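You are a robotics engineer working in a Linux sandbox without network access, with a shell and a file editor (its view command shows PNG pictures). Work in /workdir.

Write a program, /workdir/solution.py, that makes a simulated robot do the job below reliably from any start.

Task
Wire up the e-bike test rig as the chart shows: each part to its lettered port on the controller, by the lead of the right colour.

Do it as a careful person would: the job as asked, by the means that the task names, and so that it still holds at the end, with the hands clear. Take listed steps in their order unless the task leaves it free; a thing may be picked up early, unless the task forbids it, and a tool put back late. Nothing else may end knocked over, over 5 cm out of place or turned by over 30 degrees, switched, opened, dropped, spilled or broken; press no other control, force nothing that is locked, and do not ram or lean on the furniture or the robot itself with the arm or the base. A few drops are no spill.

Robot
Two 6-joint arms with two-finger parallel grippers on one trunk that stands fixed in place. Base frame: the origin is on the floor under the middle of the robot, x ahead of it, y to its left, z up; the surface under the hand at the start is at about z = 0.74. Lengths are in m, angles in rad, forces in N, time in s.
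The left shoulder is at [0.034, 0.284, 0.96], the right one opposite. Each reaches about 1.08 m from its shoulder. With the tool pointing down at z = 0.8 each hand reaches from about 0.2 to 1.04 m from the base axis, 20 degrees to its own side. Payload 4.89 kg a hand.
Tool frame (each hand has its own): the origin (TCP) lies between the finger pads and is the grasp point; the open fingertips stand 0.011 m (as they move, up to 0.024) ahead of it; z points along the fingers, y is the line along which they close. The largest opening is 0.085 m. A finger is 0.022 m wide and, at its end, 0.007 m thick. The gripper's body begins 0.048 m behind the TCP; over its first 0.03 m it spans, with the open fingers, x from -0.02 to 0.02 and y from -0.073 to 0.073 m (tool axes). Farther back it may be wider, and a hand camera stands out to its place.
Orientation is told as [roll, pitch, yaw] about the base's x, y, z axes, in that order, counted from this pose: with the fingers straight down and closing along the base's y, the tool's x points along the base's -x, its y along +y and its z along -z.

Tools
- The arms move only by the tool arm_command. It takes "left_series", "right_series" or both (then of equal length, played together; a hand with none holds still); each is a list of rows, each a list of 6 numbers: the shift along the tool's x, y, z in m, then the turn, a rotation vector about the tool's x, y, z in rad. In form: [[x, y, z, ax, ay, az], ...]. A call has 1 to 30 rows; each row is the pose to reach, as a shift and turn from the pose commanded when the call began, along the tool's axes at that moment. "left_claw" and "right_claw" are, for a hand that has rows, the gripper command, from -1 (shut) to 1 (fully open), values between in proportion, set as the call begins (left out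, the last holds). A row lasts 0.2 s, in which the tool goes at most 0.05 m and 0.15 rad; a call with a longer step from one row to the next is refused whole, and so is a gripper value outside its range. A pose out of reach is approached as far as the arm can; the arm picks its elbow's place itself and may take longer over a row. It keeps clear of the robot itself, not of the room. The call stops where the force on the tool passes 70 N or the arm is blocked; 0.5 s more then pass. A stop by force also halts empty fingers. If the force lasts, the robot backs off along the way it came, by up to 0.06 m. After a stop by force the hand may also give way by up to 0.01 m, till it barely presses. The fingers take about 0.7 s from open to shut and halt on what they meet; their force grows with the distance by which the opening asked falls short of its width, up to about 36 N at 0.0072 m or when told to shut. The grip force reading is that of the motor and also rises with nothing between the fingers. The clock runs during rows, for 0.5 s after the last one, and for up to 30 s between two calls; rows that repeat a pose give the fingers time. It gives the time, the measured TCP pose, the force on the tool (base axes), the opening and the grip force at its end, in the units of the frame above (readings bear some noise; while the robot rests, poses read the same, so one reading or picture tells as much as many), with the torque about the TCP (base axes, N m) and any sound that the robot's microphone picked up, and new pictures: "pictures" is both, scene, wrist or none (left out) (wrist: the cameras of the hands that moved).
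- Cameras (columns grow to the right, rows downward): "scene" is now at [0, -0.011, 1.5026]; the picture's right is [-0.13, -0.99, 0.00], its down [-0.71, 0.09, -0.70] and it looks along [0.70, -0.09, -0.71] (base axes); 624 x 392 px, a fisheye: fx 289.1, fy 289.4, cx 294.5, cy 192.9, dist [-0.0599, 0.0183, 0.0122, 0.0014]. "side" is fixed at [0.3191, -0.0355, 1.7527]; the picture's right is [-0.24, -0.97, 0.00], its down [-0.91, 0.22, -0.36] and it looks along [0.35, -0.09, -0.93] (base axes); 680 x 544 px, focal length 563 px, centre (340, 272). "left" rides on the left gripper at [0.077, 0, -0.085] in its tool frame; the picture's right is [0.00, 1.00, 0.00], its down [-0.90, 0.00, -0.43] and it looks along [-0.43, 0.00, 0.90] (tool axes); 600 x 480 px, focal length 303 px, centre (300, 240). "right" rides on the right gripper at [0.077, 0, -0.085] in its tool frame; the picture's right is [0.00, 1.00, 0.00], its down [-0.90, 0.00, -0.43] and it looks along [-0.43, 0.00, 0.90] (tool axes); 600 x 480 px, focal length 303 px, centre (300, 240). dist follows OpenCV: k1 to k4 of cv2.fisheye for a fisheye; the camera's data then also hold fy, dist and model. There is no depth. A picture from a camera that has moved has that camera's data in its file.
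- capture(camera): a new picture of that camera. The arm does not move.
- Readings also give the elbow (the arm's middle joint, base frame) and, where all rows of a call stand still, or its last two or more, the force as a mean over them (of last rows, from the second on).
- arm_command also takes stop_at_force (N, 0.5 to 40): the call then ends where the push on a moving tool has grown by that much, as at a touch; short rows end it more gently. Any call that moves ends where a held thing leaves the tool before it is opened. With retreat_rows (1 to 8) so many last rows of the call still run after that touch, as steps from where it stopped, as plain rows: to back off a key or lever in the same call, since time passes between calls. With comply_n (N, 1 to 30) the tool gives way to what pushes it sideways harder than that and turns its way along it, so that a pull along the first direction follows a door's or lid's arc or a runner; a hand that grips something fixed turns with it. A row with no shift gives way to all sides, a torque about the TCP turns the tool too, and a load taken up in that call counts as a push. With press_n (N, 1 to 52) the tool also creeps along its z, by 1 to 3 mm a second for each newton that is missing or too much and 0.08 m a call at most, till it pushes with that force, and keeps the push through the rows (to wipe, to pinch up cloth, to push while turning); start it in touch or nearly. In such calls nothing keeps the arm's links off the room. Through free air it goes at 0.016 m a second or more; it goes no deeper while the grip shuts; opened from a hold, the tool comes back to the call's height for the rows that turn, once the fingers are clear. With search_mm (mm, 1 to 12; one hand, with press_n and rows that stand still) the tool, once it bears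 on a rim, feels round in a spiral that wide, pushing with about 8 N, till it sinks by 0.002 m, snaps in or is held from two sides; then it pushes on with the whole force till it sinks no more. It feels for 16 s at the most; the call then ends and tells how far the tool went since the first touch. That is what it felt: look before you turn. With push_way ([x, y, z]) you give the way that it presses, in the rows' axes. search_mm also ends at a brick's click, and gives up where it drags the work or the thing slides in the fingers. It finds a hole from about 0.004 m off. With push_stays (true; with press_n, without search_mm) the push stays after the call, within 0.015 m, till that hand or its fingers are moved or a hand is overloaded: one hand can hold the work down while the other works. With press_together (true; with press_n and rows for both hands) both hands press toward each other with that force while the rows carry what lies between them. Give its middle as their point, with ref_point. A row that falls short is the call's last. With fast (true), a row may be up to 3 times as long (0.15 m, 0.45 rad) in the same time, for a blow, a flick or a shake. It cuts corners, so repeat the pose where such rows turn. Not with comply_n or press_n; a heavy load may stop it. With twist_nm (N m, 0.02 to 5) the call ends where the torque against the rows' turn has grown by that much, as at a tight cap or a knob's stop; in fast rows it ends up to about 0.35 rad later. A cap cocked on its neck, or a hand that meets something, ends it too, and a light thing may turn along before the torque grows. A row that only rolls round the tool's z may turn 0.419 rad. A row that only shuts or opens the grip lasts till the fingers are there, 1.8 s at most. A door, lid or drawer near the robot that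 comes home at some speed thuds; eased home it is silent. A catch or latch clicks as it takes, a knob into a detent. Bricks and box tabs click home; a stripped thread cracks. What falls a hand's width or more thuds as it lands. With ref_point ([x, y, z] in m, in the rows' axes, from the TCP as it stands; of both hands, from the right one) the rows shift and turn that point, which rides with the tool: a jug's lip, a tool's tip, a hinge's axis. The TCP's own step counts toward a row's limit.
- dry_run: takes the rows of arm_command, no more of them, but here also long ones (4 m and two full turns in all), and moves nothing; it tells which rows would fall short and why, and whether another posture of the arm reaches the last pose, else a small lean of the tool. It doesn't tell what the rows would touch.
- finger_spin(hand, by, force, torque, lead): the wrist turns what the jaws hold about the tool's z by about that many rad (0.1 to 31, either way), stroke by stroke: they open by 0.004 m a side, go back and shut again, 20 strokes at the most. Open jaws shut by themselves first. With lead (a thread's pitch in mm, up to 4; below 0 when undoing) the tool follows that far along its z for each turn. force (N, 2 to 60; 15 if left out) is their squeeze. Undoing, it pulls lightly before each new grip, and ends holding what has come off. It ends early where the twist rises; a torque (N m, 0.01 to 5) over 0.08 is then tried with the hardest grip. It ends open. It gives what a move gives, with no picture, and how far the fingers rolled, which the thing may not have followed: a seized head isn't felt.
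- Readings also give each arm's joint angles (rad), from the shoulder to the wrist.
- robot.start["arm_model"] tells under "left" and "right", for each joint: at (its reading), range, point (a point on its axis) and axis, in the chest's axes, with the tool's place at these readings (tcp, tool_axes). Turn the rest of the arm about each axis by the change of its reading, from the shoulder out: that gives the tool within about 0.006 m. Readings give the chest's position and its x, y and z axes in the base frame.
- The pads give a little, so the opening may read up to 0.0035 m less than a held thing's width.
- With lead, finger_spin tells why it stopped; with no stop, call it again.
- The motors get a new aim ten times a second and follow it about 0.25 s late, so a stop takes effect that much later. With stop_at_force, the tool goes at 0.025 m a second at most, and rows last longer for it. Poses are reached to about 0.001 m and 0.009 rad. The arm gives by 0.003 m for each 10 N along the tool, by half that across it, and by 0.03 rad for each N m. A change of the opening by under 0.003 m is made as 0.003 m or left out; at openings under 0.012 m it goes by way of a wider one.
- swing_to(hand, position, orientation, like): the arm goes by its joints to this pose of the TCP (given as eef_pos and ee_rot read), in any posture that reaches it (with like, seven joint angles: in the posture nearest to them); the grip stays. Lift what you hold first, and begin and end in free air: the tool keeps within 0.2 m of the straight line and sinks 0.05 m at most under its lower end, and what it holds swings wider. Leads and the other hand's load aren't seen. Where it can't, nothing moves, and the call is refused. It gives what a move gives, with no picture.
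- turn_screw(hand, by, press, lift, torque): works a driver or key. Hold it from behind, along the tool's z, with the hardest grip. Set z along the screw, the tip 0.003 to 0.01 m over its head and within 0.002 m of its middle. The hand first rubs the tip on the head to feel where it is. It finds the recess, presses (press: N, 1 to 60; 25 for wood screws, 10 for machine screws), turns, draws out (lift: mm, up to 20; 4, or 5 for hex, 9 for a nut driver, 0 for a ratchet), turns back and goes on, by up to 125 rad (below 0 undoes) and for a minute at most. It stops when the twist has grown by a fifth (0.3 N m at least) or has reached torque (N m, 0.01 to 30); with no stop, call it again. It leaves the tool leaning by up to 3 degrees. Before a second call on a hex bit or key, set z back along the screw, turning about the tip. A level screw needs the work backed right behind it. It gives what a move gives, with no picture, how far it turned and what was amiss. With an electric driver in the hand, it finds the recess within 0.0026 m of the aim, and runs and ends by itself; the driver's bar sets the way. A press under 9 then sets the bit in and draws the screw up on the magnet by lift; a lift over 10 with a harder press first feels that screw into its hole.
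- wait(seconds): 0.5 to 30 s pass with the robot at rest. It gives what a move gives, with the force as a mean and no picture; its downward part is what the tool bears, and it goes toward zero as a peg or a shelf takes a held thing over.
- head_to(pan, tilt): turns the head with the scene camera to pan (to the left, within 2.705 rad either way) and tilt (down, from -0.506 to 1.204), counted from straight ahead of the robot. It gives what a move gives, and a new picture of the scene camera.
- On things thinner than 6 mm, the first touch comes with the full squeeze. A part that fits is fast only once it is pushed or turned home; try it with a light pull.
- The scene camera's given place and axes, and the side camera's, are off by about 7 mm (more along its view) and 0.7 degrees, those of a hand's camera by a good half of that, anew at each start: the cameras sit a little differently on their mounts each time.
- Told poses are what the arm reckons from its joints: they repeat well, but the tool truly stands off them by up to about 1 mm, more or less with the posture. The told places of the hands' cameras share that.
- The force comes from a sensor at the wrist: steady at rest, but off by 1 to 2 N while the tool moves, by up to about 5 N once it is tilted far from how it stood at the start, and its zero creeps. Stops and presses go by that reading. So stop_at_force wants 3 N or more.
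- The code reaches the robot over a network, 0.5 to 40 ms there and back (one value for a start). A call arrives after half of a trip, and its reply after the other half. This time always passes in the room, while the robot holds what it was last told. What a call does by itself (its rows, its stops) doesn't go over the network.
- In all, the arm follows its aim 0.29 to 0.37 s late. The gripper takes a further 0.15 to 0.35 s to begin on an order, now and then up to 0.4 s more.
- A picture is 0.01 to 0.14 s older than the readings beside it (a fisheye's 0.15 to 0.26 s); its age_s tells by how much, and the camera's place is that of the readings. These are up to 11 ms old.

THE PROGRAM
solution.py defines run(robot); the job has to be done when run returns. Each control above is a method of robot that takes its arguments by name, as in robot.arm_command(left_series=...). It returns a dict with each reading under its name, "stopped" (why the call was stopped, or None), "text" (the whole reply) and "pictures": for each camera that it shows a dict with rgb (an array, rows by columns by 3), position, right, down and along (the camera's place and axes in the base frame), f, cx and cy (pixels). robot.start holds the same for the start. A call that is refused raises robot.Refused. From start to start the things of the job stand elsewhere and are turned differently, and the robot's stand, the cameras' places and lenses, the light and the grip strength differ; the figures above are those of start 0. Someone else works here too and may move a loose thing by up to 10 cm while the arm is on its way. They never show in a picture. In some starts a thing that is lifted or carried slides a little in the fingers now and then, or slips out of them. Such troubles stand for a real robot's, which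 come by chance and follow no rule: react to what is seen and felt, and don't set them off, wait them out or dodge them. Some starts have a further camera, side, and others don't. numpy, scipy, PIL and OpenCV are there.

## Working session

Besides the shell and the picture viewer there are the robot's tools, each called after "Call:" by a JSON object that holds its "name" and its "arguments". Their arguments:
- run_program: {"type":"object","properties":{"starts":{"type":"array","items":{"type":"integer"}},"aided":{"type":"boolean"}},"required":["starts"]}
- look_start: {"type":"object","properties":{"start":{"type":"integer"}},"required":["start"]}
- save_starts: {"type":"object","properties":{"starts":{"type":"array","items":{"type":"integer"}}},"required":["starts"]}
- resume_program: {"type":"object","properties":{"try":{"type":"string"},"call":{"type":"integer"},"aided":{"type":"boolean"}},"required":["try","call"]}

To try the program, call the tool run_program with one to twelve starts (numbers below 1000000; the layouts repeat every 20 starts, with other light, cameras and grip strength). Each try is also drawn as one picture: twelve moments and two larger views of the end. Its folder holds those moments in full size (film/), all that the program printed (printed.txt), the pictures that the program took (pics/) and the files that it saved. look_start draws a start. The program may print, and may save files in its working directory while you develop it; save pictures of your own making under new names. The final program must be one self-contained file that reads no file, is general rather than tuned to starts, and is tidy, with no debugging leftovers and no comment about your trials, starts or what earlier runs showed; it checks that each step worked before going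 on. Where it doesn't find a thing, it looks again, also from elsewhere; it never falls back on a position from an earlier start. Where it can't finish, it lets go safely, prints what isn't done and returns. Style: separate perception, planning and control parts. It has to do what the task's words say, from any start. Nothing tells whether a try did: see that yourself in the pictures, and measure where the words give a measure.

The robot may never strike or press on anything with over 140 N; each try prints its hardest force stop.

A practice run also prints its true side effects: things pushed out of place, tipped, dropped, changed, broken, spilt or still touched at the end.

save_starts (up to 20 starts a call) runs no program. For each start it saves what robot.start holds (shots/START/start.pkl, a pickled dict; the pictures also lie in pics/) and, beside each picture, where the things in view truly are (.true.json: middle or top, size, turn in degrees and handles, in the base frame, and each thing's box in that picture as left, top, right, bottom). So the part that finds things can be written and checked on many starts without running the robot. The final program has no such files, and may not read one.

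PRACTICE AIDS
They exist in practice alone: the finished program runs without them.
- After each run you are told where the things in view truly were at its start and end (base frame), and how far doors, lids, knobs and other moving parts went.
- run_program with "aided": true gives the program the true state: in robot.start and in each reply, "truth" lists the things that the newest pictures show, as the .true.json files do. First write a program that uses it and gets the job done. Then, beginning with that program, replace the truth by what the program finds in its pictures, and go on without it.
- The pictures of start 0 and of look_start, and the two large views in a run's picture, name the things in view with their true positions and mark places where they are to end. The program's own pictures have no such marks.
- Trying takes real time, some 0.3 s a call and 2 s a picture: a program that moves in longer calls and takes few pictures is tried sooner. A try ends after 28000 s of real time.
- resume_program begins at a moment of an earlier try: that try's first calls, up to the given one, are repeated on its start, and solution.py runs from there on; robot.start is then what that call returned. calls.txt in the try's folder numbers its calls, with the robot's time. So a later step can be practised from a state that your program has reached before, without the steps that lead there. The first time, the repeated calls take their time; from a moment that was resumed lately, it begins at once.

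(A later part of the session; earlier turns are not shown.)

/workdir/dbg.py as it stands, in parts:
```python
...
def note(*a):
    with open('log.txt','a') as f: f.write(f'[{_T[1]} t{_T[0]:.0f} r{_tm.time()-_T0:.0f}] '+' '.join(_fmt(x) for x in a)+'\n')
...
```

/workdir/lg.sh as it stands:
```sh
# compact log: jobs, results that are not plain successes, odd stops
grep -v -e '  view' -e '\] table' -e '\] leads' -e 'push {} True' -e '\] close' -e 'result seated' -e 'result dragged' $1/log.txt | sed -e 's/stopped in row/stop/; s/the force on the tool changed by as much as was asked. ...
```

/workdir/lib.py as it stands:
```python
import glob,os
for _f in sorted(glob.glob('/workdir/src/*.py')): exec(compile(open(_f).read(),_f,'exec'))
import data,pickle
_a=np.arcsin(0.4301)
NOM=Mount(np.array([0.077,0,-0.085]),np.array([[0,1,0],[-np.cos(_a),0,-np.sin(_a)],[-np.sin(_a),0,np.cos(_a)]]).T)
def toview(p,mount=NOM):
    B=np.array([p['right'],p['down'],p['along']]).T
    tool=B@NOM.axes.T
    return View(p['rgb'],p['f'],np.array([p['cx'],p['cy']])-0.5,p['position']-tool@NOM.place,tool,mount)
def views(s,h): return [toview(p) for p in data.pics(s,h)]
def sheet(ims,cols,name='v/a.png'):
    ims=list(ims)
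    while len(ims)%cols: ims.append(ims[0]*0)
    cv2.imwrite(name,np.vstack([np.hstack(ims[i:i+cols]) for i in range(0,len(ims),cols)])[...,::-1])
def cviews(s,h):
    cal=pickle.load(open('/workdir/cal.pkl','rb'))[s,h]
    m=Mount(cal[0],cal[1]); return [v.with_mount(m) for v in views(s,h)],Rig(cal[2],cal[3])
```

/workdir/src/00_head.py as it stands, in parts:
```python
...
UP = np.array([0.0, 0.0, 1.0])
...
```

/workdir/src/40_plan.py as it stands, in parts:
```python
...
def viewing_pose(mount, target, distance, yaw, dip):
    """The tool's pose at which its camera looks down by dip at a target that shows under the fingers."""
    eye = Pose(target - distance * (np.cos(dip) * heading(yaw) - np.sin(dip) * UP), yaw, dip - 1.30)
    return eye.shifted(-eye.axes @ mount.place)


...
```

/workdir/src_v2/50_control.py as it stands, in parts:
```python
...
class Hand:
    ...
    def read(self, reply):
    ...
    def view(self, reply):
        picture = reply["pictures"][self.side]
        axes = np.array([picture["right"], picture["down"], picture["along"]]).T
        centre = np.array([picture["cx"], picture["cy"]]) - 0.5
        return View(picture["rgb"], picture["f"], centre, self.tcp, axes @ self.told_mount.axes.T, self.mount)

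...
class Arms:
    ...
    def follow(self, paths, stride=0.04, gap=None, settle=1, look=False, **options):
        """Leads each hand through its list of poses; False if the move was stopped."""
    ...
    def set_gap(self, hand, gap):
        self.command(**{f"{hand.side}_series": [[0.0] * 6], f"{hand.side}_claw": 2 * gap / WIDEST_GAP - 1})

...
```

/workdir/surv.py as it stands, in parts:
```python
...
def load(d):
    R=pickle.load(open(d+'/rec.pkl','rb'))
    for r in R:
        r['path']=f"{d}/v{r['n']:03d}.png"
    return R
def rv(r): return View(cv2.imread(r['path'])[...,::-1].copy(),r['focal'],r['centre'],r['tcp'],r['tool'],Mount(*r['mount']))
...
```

```bash
cd /workdir; sh lg.sh runs/013_start46; for s in 42 47 48 49 50 51 52; do echo == $s; sh lg.sh runs/013_start$s 130 | grep -v -e inspect -e 'job (<' | sed -e "s/chart {.*}/chart/; s/stop \([0-9]*\) (\(.*\) hand): the held thing left the tool/SLIP \1/"; done
```

```text
[12 t25] cal left [ 0.1682  0.8853 -1.3805] ([ 0.8245 -0.0697  0.7739] 0.0001) 23
[19 t40] cal right [-0.8883  3.5086  3.0082] ([ 0.824  -0.0696  0.7732] 0.0009) 32
[21 t47] chart {'green': (0, 4), 'yellow': (1, 3), 'red': (2, 6), 'blue': (5, 9), 'white': (8, 10), 'purple': (7, 11)} [1.3691 0.77625704 0.37644482 0.0000 0.0000]
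[23 t52] job move red left grip(0.597 0.072 -89d c0.08) 10 to grip(0.354 0.090 -90d03 c0.08)
[31 t78] laid True 0.0032 [0.4706 0.1589 0.0279]
[36 t88] job (<yellow 0.7363 -0.0492 3d s0.90> grip(0.731 -0.050 3d g0.026 t0.0047 c0.24) left 0.0000 3 1.1128)
[52 t121] job (<yellow 0.7631 0.0211 -27d s0.85> grip(0.759 0.023 -27d g0.026 t0.0047 c1.50) left 0.2100 1 1.5000)
[68 t153] job (<green 0.6603 0.2664 -2d s0.97> grip(0.655 0.267 -2d g0.026 t0.0018 c0.01) left 0.0000 0 0.3301)
[84 t184] job move green left grip(0.659 0.200 -42d c0.00) 3 to grip(0.639 0.235 -21d03 c0.00)
[91 t200] laid True 0.0032 [0.1855 0.3054 0.0271]
[96 t209] job (<green 0.6836 0.1846 -54d s0.66> grip(0.677 0.193 -54d g0.026 t0.0047 c2.34) left 0.0000 4 2.8891)
[102 t227] take grip(0.681 0.187 -53d g0.026 t0.0018 c0.00) 0.0020 0.0129 [ 0.3 -1.6  1.9]
[103 t231]    ! [heard: pop] None
[106 t235] result lost
== 42
[12 t25] cal left [ 5.0759 -1.6992 -1.3222] ([ 0.7745 -0.0204  0.7738] -0.0000) 30
[19 t40] cal right [-0.5242 -2.6079  0.2362] ([ 0.7744 -0.0198  0.7737] 0.0007) 25
[21 t47] chart [1.3898 0.7
[23 t53] job move green left grip(0.470 0.395 55d c0.00) 10 to grip(0.304 0.160 90d03 c0.00)
[31 t79] laid True 0.0021 [0.4697 0.1798 0.0264]
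[36 t88] job move red left grip(0.540 0.289 54d c0.08) 10 to grip(0.384 0.300 90d03 c0.08)
[44 t114] laid True 0.0027 [0.39   0.3204 0.0277]
[70 t168] take grip(0.706 0.055 -44d g0.026 t0.0047 c1.50) 0.0019 0.0255 [ 0.9 -0.2  2.8]
[72 t170] result missed
[74 t175] job move yellow left grip(0.666 0.095 -38d c0.32) 3 to grip(0.586 0.095 -13d03 c0.32)
[81 t191] laid True 0.0033 [0.188  0.1161 0.0277]
[166 t365] job move purple right grip(0.495 -0.183 -51d c1.42) 10 to grip(0.324 -0.020 -90d03 c1.42)
[174 t390] laid True 0.0033 [0.4496 0.0001 0.0279]
== 47
[12 t30] cal left [-2.8814 -0.5663  5.7968] ([ 0.8738 -0.0207  0.7733] 0.0002) 21
[19 t45] cal right [-6.2555  0.0267 10.3754] ([ 0.8744 -0.0198  0.7741] 0.0007) 25
[21 t50] chart [1.3753 0.7
[23 t56] job move yellow left grip(0.602 0.126 58d c0.00) 10 to grip(0.424 0.080 90d03 c0.00)
[31 t82] laid True 0.0031 [0.4496 0.1004 0.0272]
[132 t291] job move purple right grip(0.643 -0.085 71d c0.00) 10 to grip(0.404 -0.181 90d03 c0.00)
[140 t316] laid True 0.0031 [ 0.4707 -0.1603  0.0274]
== 48
[13 t27] cal left [2.9052 2.183  1.755 ] ([ 0.8747 -0.0201  0.7738] -0.0008) 24
[20 t42] cal right [-1.1313  0.3076  4.374 ] ([ 0.8741 -0.0202  0.7736] 0.0004) 29
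[22 t48] chart [1.3659 0.8
[24 t54] job move blue right grip(0.583 -0.157 72d c0.08) 10 to grip(0.404 -0.080 90d03 c0.08)
[32 t80] laid True 0.0034 [ 0.4698 -0.0598  0.0274]
[133 t288] job move yellow left grip(0.653 -0.007 -67d c0.08) 10 to grip(0.424 0.080 -90d03 c0.08)
[141 t314] laid True 0.0030 [0.4508 0.0991 0.0265]
== 49
[12 t26] cal left [ 3.2966  1.1892 -3.1246] ([ 0.7758 -0.0195  0.7745] 0.0003) 27
[19 t42] cal right [-2.6771 -0.2849 -1.4204] ([ 0.775  -0.0201  0.7741] 0.0001) 26
[21 t49] chart [1.3749 0.8
[23 t55] job move red left grip(0.443 0.215 69d c0.08) 10 to grip(0.305 0.200 90d03 c0.08)
[31 t82] laid True 0.0029 [0.4705 0.2201 0.0274]
[68 t158] job move green left grip(0.558 0.264 -65d c0.08) 10 to grip(0.405 0.340 -90d03 c0.08)
[76 t184] laid True 0.0029 [0.3705 0.3603 0.0278]
[113 t257] job move purple left grip(0.466 -0.115 -81d c0.08) 10 to grip(0.305 -0.240 -90d03 c0.08)
[121 t283] laid True 0.0029 [ 0.4703 -0.2204  0.0274]
[152 t351] push {} False [0.0215 0.0193 0.054 ] [-18.5  -1.    2.7] None
[154 t356] push {'ref_point': [-0.023673629624234166, -4.532996476857907e-22, 0.019428502555624335]} True [0.0171 0.0192 0.0532] [
[159 t362] push {} False [0.0204 0.019  0.055 ] [-18.5  -0.6   5.1] None
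== 50
[12 t25] cal left [ 5.3353 -0.1866 -7.6823] ([ 0.774  -0.0198  0.7737] -0.0001) 31
[19 t42] cal right [  0.1181   0.846  -10.1087] ([ 0.7746 -0.0202  0.7738] -0.0018) 31
[21 t50] chart [1.3869 0.8
[23 t56] job move yellow left grip(0.503 -0.035 -74d c0.00) 10 to grip(0.405 0.400 -90d03 c0.00)
[31 t85] laid True 0.0031 [0.3687 0.4205 0.0269]
[36 t95] job move purple right grip(0.565 0.031 47d c0.08) 10 to grip(0.324 -0.100 90d03 c0.08)
[44 t121] laid True 0.0031 [ 0.4503 -0.0806  0.0272]
[145 t330] job move green left grip(0.519 0.178 -81d c0.24) 10 to grip(0.304 0.040 -90d03 c0.24)
[153 t358] laid True 0.0031 [0.469  0.0598 0.0278]
== 51
[12 t27] cal left [-3.1892 -1.8671  0.892 ] ([ 0.7752 -0.0208  0.7743] -0.0012) 22
[19 t42] cal right [ 6.0964 -0.038  -7.8523] ([ 0.7742 -0.0205  0.7737] 0.0004) 23
[21 t48] chart [1.3610 0.6
[23 t53] job move yellow left grip(0.523 -0.021 -85d c0.00) 10 to grip(0.325 -0.000 -90d03 c0.00)
[31 t79] laid True 0.0028 [0.4504 0.0194 0.0273]
[132 t285] job move blue right grip(0.448 -0.181 -61d c0.00) 10 to grip(0.345 -0.040 -90d03 c0.00)
[140 t310] laid True 0.0032 [ 0.4304 -0.0205  0.0272]
[145 t320] job move purple right grip(0.545 -0.168 -73d c0.08) 10 to grip(0.405 -0.361 -90d03 c0.08)
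[153 t347] laid True 0.0028 [ 0.3702 -0.3394  0.0272]
[206 t453] job move purple right grip(0.615 -0.299 39d c0.00) 3 to grip(0.545 -0.339 23d03 c0.00)
[213 t469] laid True 0.0028 [ 0.2288 -0.3179  0.0268]
== 52
[12 t27] cal left [ 0.0428 -1.0545 -0.8023] ([ 0.8741 -0.02    0.7738] -0.0008) 27
[19 t42] cal right [1.4551 0.8445 5.0015] ([ 0.8748 -0.0199  0.7738] -0.0016) 32
[21 t48] chart [1.3301 0.9
[23 t54] job move red left grip(0.556 0.078 -85d c0.08) 10 to grip(0.385 0.061 -90d03 c0.08)
[31 t82] laid True 0.0032 [0.4894 0.0804 0.0273]
[132 t293] job move purple right grip(0.647 -0.111 87d c0.08) 10 to grip(0.404 -0.179 90d03 c0.08)
[140 t320] laid True 0.0032 [ 0.4697 -0.16    0.0274]
```

```bash
cd /workdir; python surv.py runs/013_start46
```

```text
(no output)
```

View /workdir/v/a.png

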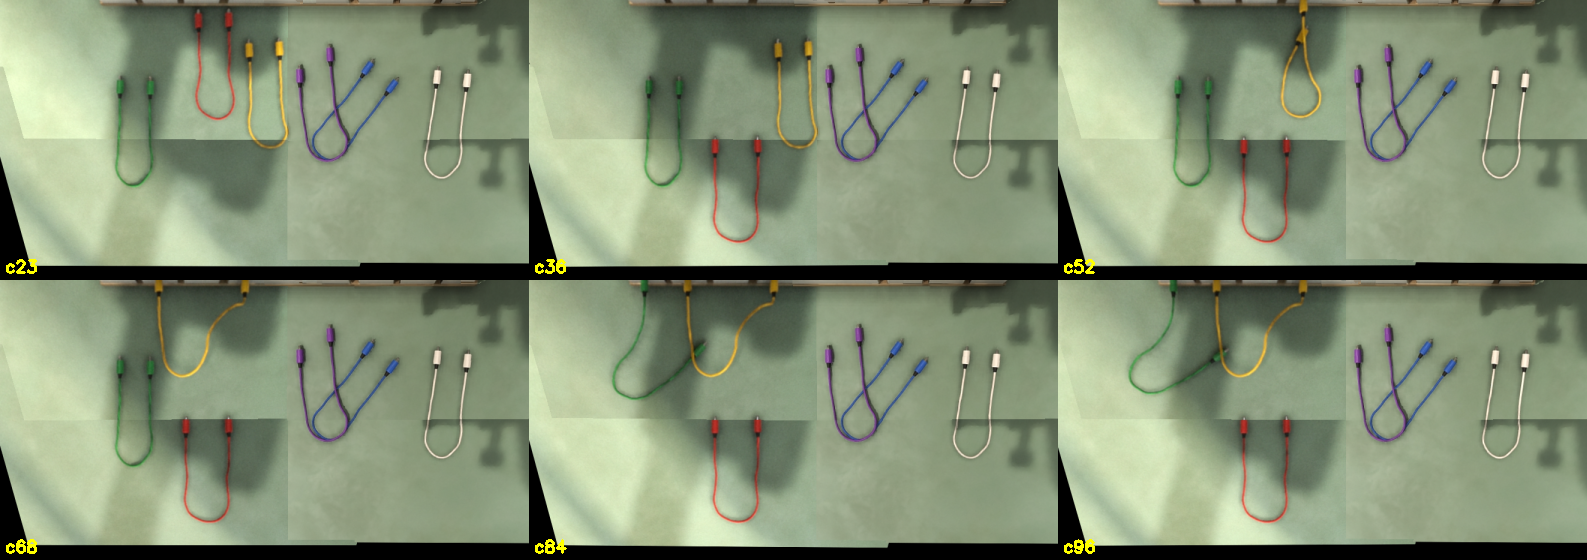

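```bash
cd /workdir; tail -12 runs/013_start46/log.txt | cut -c1-260; ls runs/013_start46/film | tail -4; python -c "
from surv import *
R=load('runs/013_start46'); import glob
f=sorted(glob.glob('runs/013_start46/film/*'))
film=cv2.imread('runs/013_start46/film.png')[600:,:,::-1]
a=rv(R[-1]).rgb
sheet([np.hstack([cv2.resize(a,(500,400)),film])],1)"
```

```text
[95 t206 r307]    view 38 left
[95 t206 r307]    view 39 right
[96 t209 r310]    view 40 left
[96 t209 r310]    view 41 right
[96 t209 r312] leads [0 1 3] [[green [<green 0.6836 0.1846 -54d s0.66>] {'yellow'}] [red [<red 0.5411 0.1359 -1d s0.96> <red 0.5427 0.0514 1d s0.94>] set()] [blue [<blue 0.6618 -0.2759 -37d s0.95> <blue 0.6978 -0.2275 -36d s0.93>] {'purple'}] [white [<white 0.
[96 t209 r312] job (<green 0.6836 0.1846 -54d s0.66> grip(0.677 0.193 -54d g0.026 t0.0047 c2.34) left 0.0000 4 2.8891)
[98 t214 r316]    view 42 left
[98 t214 r317] close <green 0.6837 0.1834 -53d s0.93> grip(0.681 0.187 -53d g0.026 t0.0018 c0.00)
[101 t221 r325]    ! [] stopped in row 6 (left hand): the force on the tool changed by as much as was asked; the commanded pose now lies on the row's line, as far along as the tool got
[102 t227 r333] take grip(0.681 0.187 -53d g0.026 t0.0018 c0.00) 0.0020 0.0129 [ 0.3 -1.6  1.9]
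[103 t231 r341]    ! [heard: pop] None
[106 t235 r345] result lost
08_151s.png
09_179s.png
10_200s.png
11_235s.png
```

View /workdir/v/a.png

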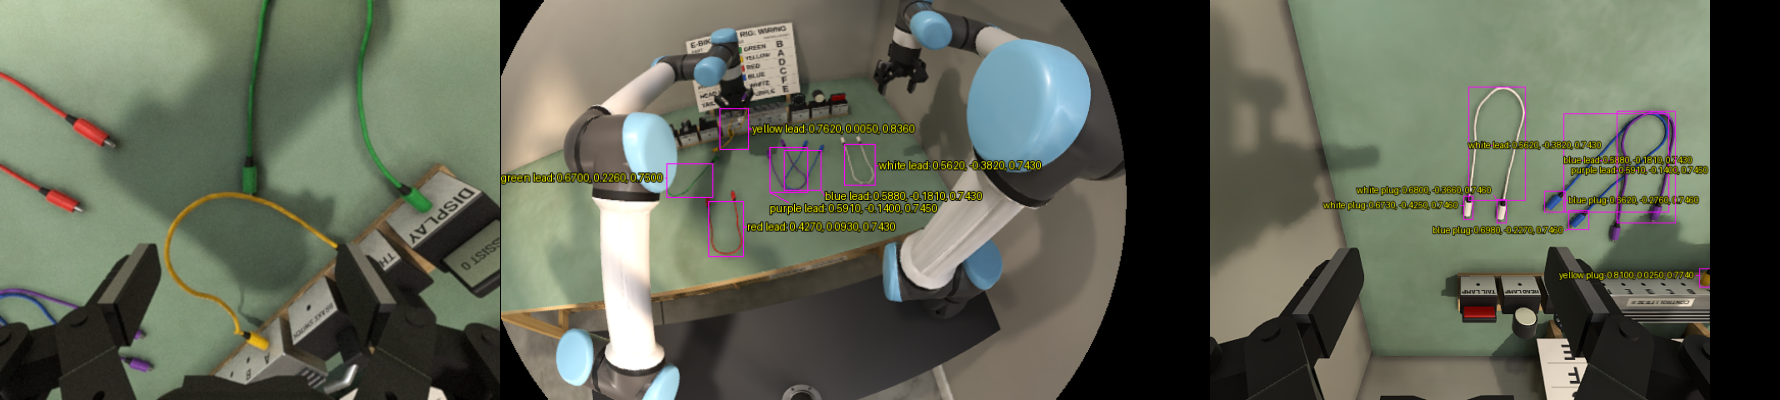

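```bash
cd /workdir; cat > e2.py <<'EOF'
def go(w,robot):
    A=w.arms; L,Rh=A.hands['left'],A.hands['right']; rig=w.rig
    eye=viewing_pose(Rh.mount,L.tcp-0.01*UP,0.22,1.0,0.35)
    def shot():
        A.follow({Rh:[eye],L:[L.pose]},look=True); Rh.view(A.reply); L.view(A.reply); note('f',L.force,L.gap)
    shot()
    A.set_gap(L,0.05); shot()
    A.set_gap(L,0.085); shot()
EOF
python mkres.py runs/013_start46 106 e2.py
```

```text
seated [0, 1, 3]
```

Call:
{"name": "resume_program", "arguments": {"try": "013_start46", "call": 106}}

```text
start 46: the program ran to its end; ended at 244 s after 6 calls; force stops 0; side effects: none; picture: runs/014_start46/film.png
truly, at the start (base frame, m): green lead middle [0.545, 0.24, 0.743]; green plug middle [0.661, 0.267, 0.746], turned -91.0 degrees; green plug middle [0.659, 0.207, 0.746], turned -91.0 degrees; yellow lead middle [0.62, -0.026, 0.743]; yellow plug middle [0.733, 0.011, 0.746], turned -87.0 degrees; yellow plug middle [0.736, -0.049, 0.746], turned -87.0 degrees; red lead middle [0.677, 0.078, 0.743]; red plug middle [0.791, 0.111, 0.746], turned -89.0 degrees; red plug middle [0.793, 0.051, 0.746], turned -89.0 degrees; blue lead middle [0.588, -0.181, 0.743]; blue plug middle [0.698, -0.227, 0.746], turned -125.0 degrees; blue plug middle [0.662, -0.276, 0.746], turned -127.0 degrees; white lead middle [0.562, -0.382, 0.743]; white plug middle [0.68, -0.366, 0.746], turned -96.0 degrees; white plug middle [0.673, -0.425, 0.746], turned -96.0 degrees; purple lead middle [0.591, -0.14, 0.745]
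truly, at the end (base frame, m): green lead middle [0.67, 0.226, 0.75]; green plug middle [0.812, 0.265, 0.774], turned -90.0 degrees; green plug middle [0.719, 0.096, 0.747], turned -136.0 degrees; yellow lead middle [0.707, -0.001, 0.784]; yellow plug middle [0.76, 0.092, 0.747], turned -55.0 degrees; yellow plug middle [0.81, 0.025, 0.774], turned -89.0 degrees; red lead middle [0.427, 0.093, 0.743]; red plug middle [0.541, 0.136, 0.747], turned -91.0 degrees; red plug middle [0.542, 0.051, 0.747], turned -88.0 degrees; blue lead middle [0.588, -0.181, 0.743]; blue plug middle [0.698, -0.227, 0.746], turned -125.0 degrees; blue plug middle [0.662, -0.276, 0.746], turned -127.0 degrees; white lead middle [0.562, -0.382, 0.743]; white plug middle [0.68, -0.366, 0.746], turned -96.0 degrees; white plug middle [0.673, -0.425, 0.746], turned -96.0 degrees; purple lead middle [0.591, -0.14, 0.745]
```

```bash
cd /workdir; d=$(ls -d runs/*_start46 | tail -1); grep -v view $d/log.txt; python -c "
from surv import *
R=load('$d'); sheet([cv2.resize(rv(R[i]).rgb[::-1,::-1],(500,400)) for i in (0,2,4,1,3,5)],3)"
```

```text
[2 t239 r242] f [-0.9 -0.3 -1.1] 0.0207
[4 t241 r249] f [-0.7 -0.4 -1.2] 0.0499
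[6 t244 r254] f [-0.7 -0.5 -1. ] 0.0849
```

View /workdir/v/a.png

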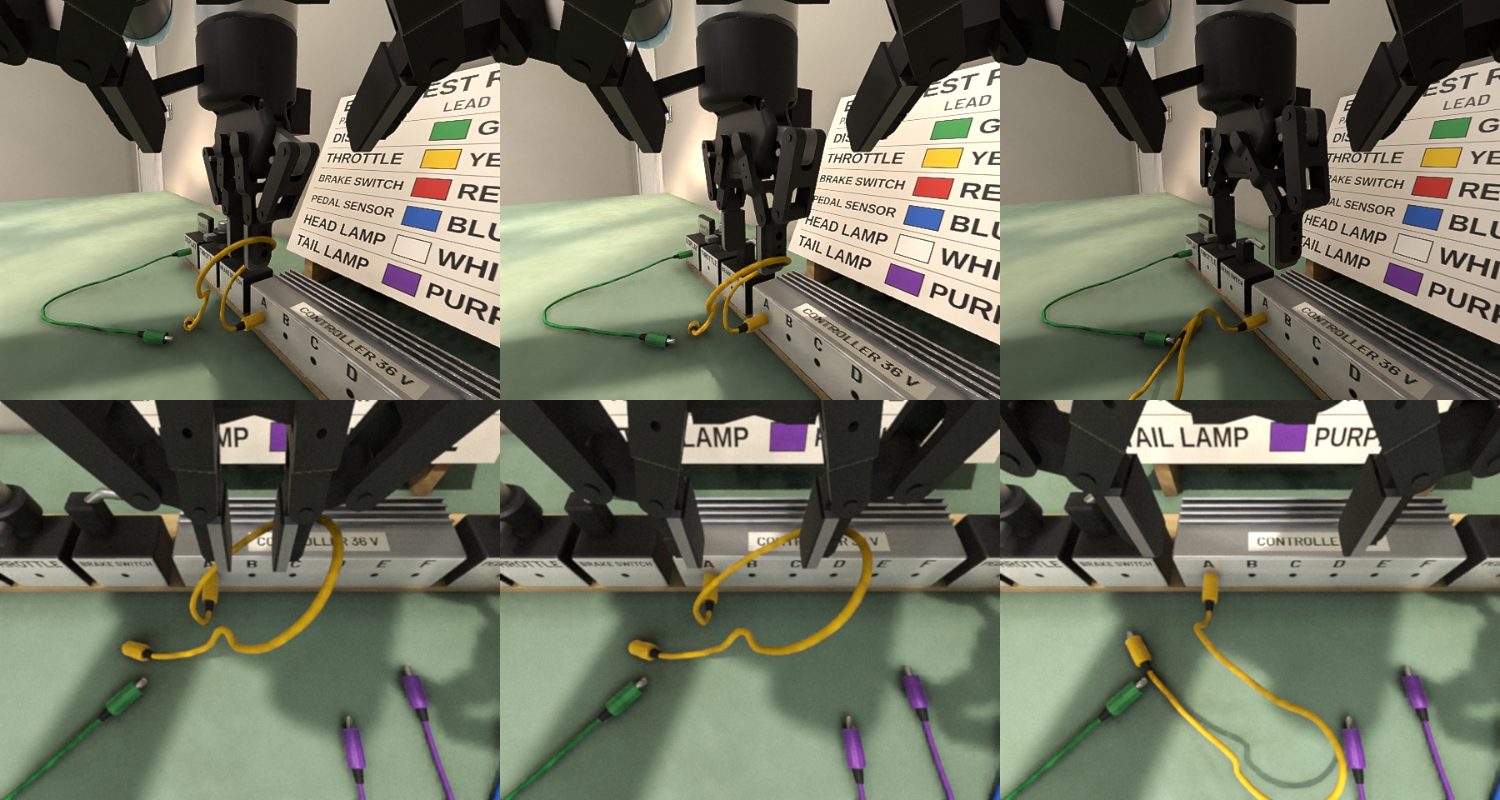

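```bash
cd /workdir; grep -h inspect runs/013_start*/log.txt | awk '{k=$5" "$6; gsub(/\[|\]/,""); p[k]=p[k]" "$11*1000; b[k]=(b[k]==""||$9<b[k])?$9:b[k]; t[k]=(t[k]==""||$10<t[k])?$10:t[k]} END{for(k in p) printf "%s body>=%.2f boot>=%.2f proud%s\n",k,b[k],t[k],p[k]}' | sort -k2 -n
cat > ed.py <<'EOF'
def sub(f,a,b):
    f='/workdir/src/'+f; s=open(f).read(); assert s.count(a)==1,(f,a,s.count(a)); open(f,'w').write(s.replace(a,b))
def between(f,a,b,new):
    f='/workdir/src/'+f; s=open(f).read(); assert s.count(a)==1,(f,a,s.count(a)); i=s.index(a); j=s.index(b,i) if b else len(s); open(f,'w').write(s[:i]+new+s[j:])
EOF
```

```text
green 0 body>=0.98 boot>=0.97 proud -1.5 -0.5 -1.5 -1.5 0 -1 -1
yellow 1 body>=1.00 boot>=0.85 proud -1 -0.5 -2 -1.5 0 -1 -0.5
red 2 body>=1.00 boot>=0.80 proud -1 -0.5 -1 -1 -0.5 -1 -1
yellow 3 body>=1.00 boot>=0.82 proud 0 -0.5 -1.5 -1 -0.5 -1 -1
green 4 body>=0.98 boot>=0.83 proud -1.5 -1 -1.5 -1.5 -0.5 -1.5 -1
blue 5 body>=0.95 boot>=0.71 proud -1.5 -1 -1.5 -2 -0.5 -1 -1.5
red 6 body>=1.00 boot>=0.37 proud -1.5 -1.5 -1 -0.5 -2 -1 -1
purple 7 body>=1.00 boot>=0.88 proud -1 -1 -1.5 -1 -2 -0.5 -1.5
white 8 body>=0.67 boot>=0.94 proud -1.5 -2 -1 -0.5 -2 -0.5 -2
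blue 9 body>=0.99 boot>=0.94 proud -1 -1.5 -1 -0.5 -2 -1 -1.5
white 10 body>=0.67 boot>=0.91 proud -1.5 -1 -0.5 0 -1.5 -1 -1.5
purple 11 body>=1.00 boot>=0.87 proud -2 -1.5 -0.5 -0.5 -1.5 -0.5 -1.5
```

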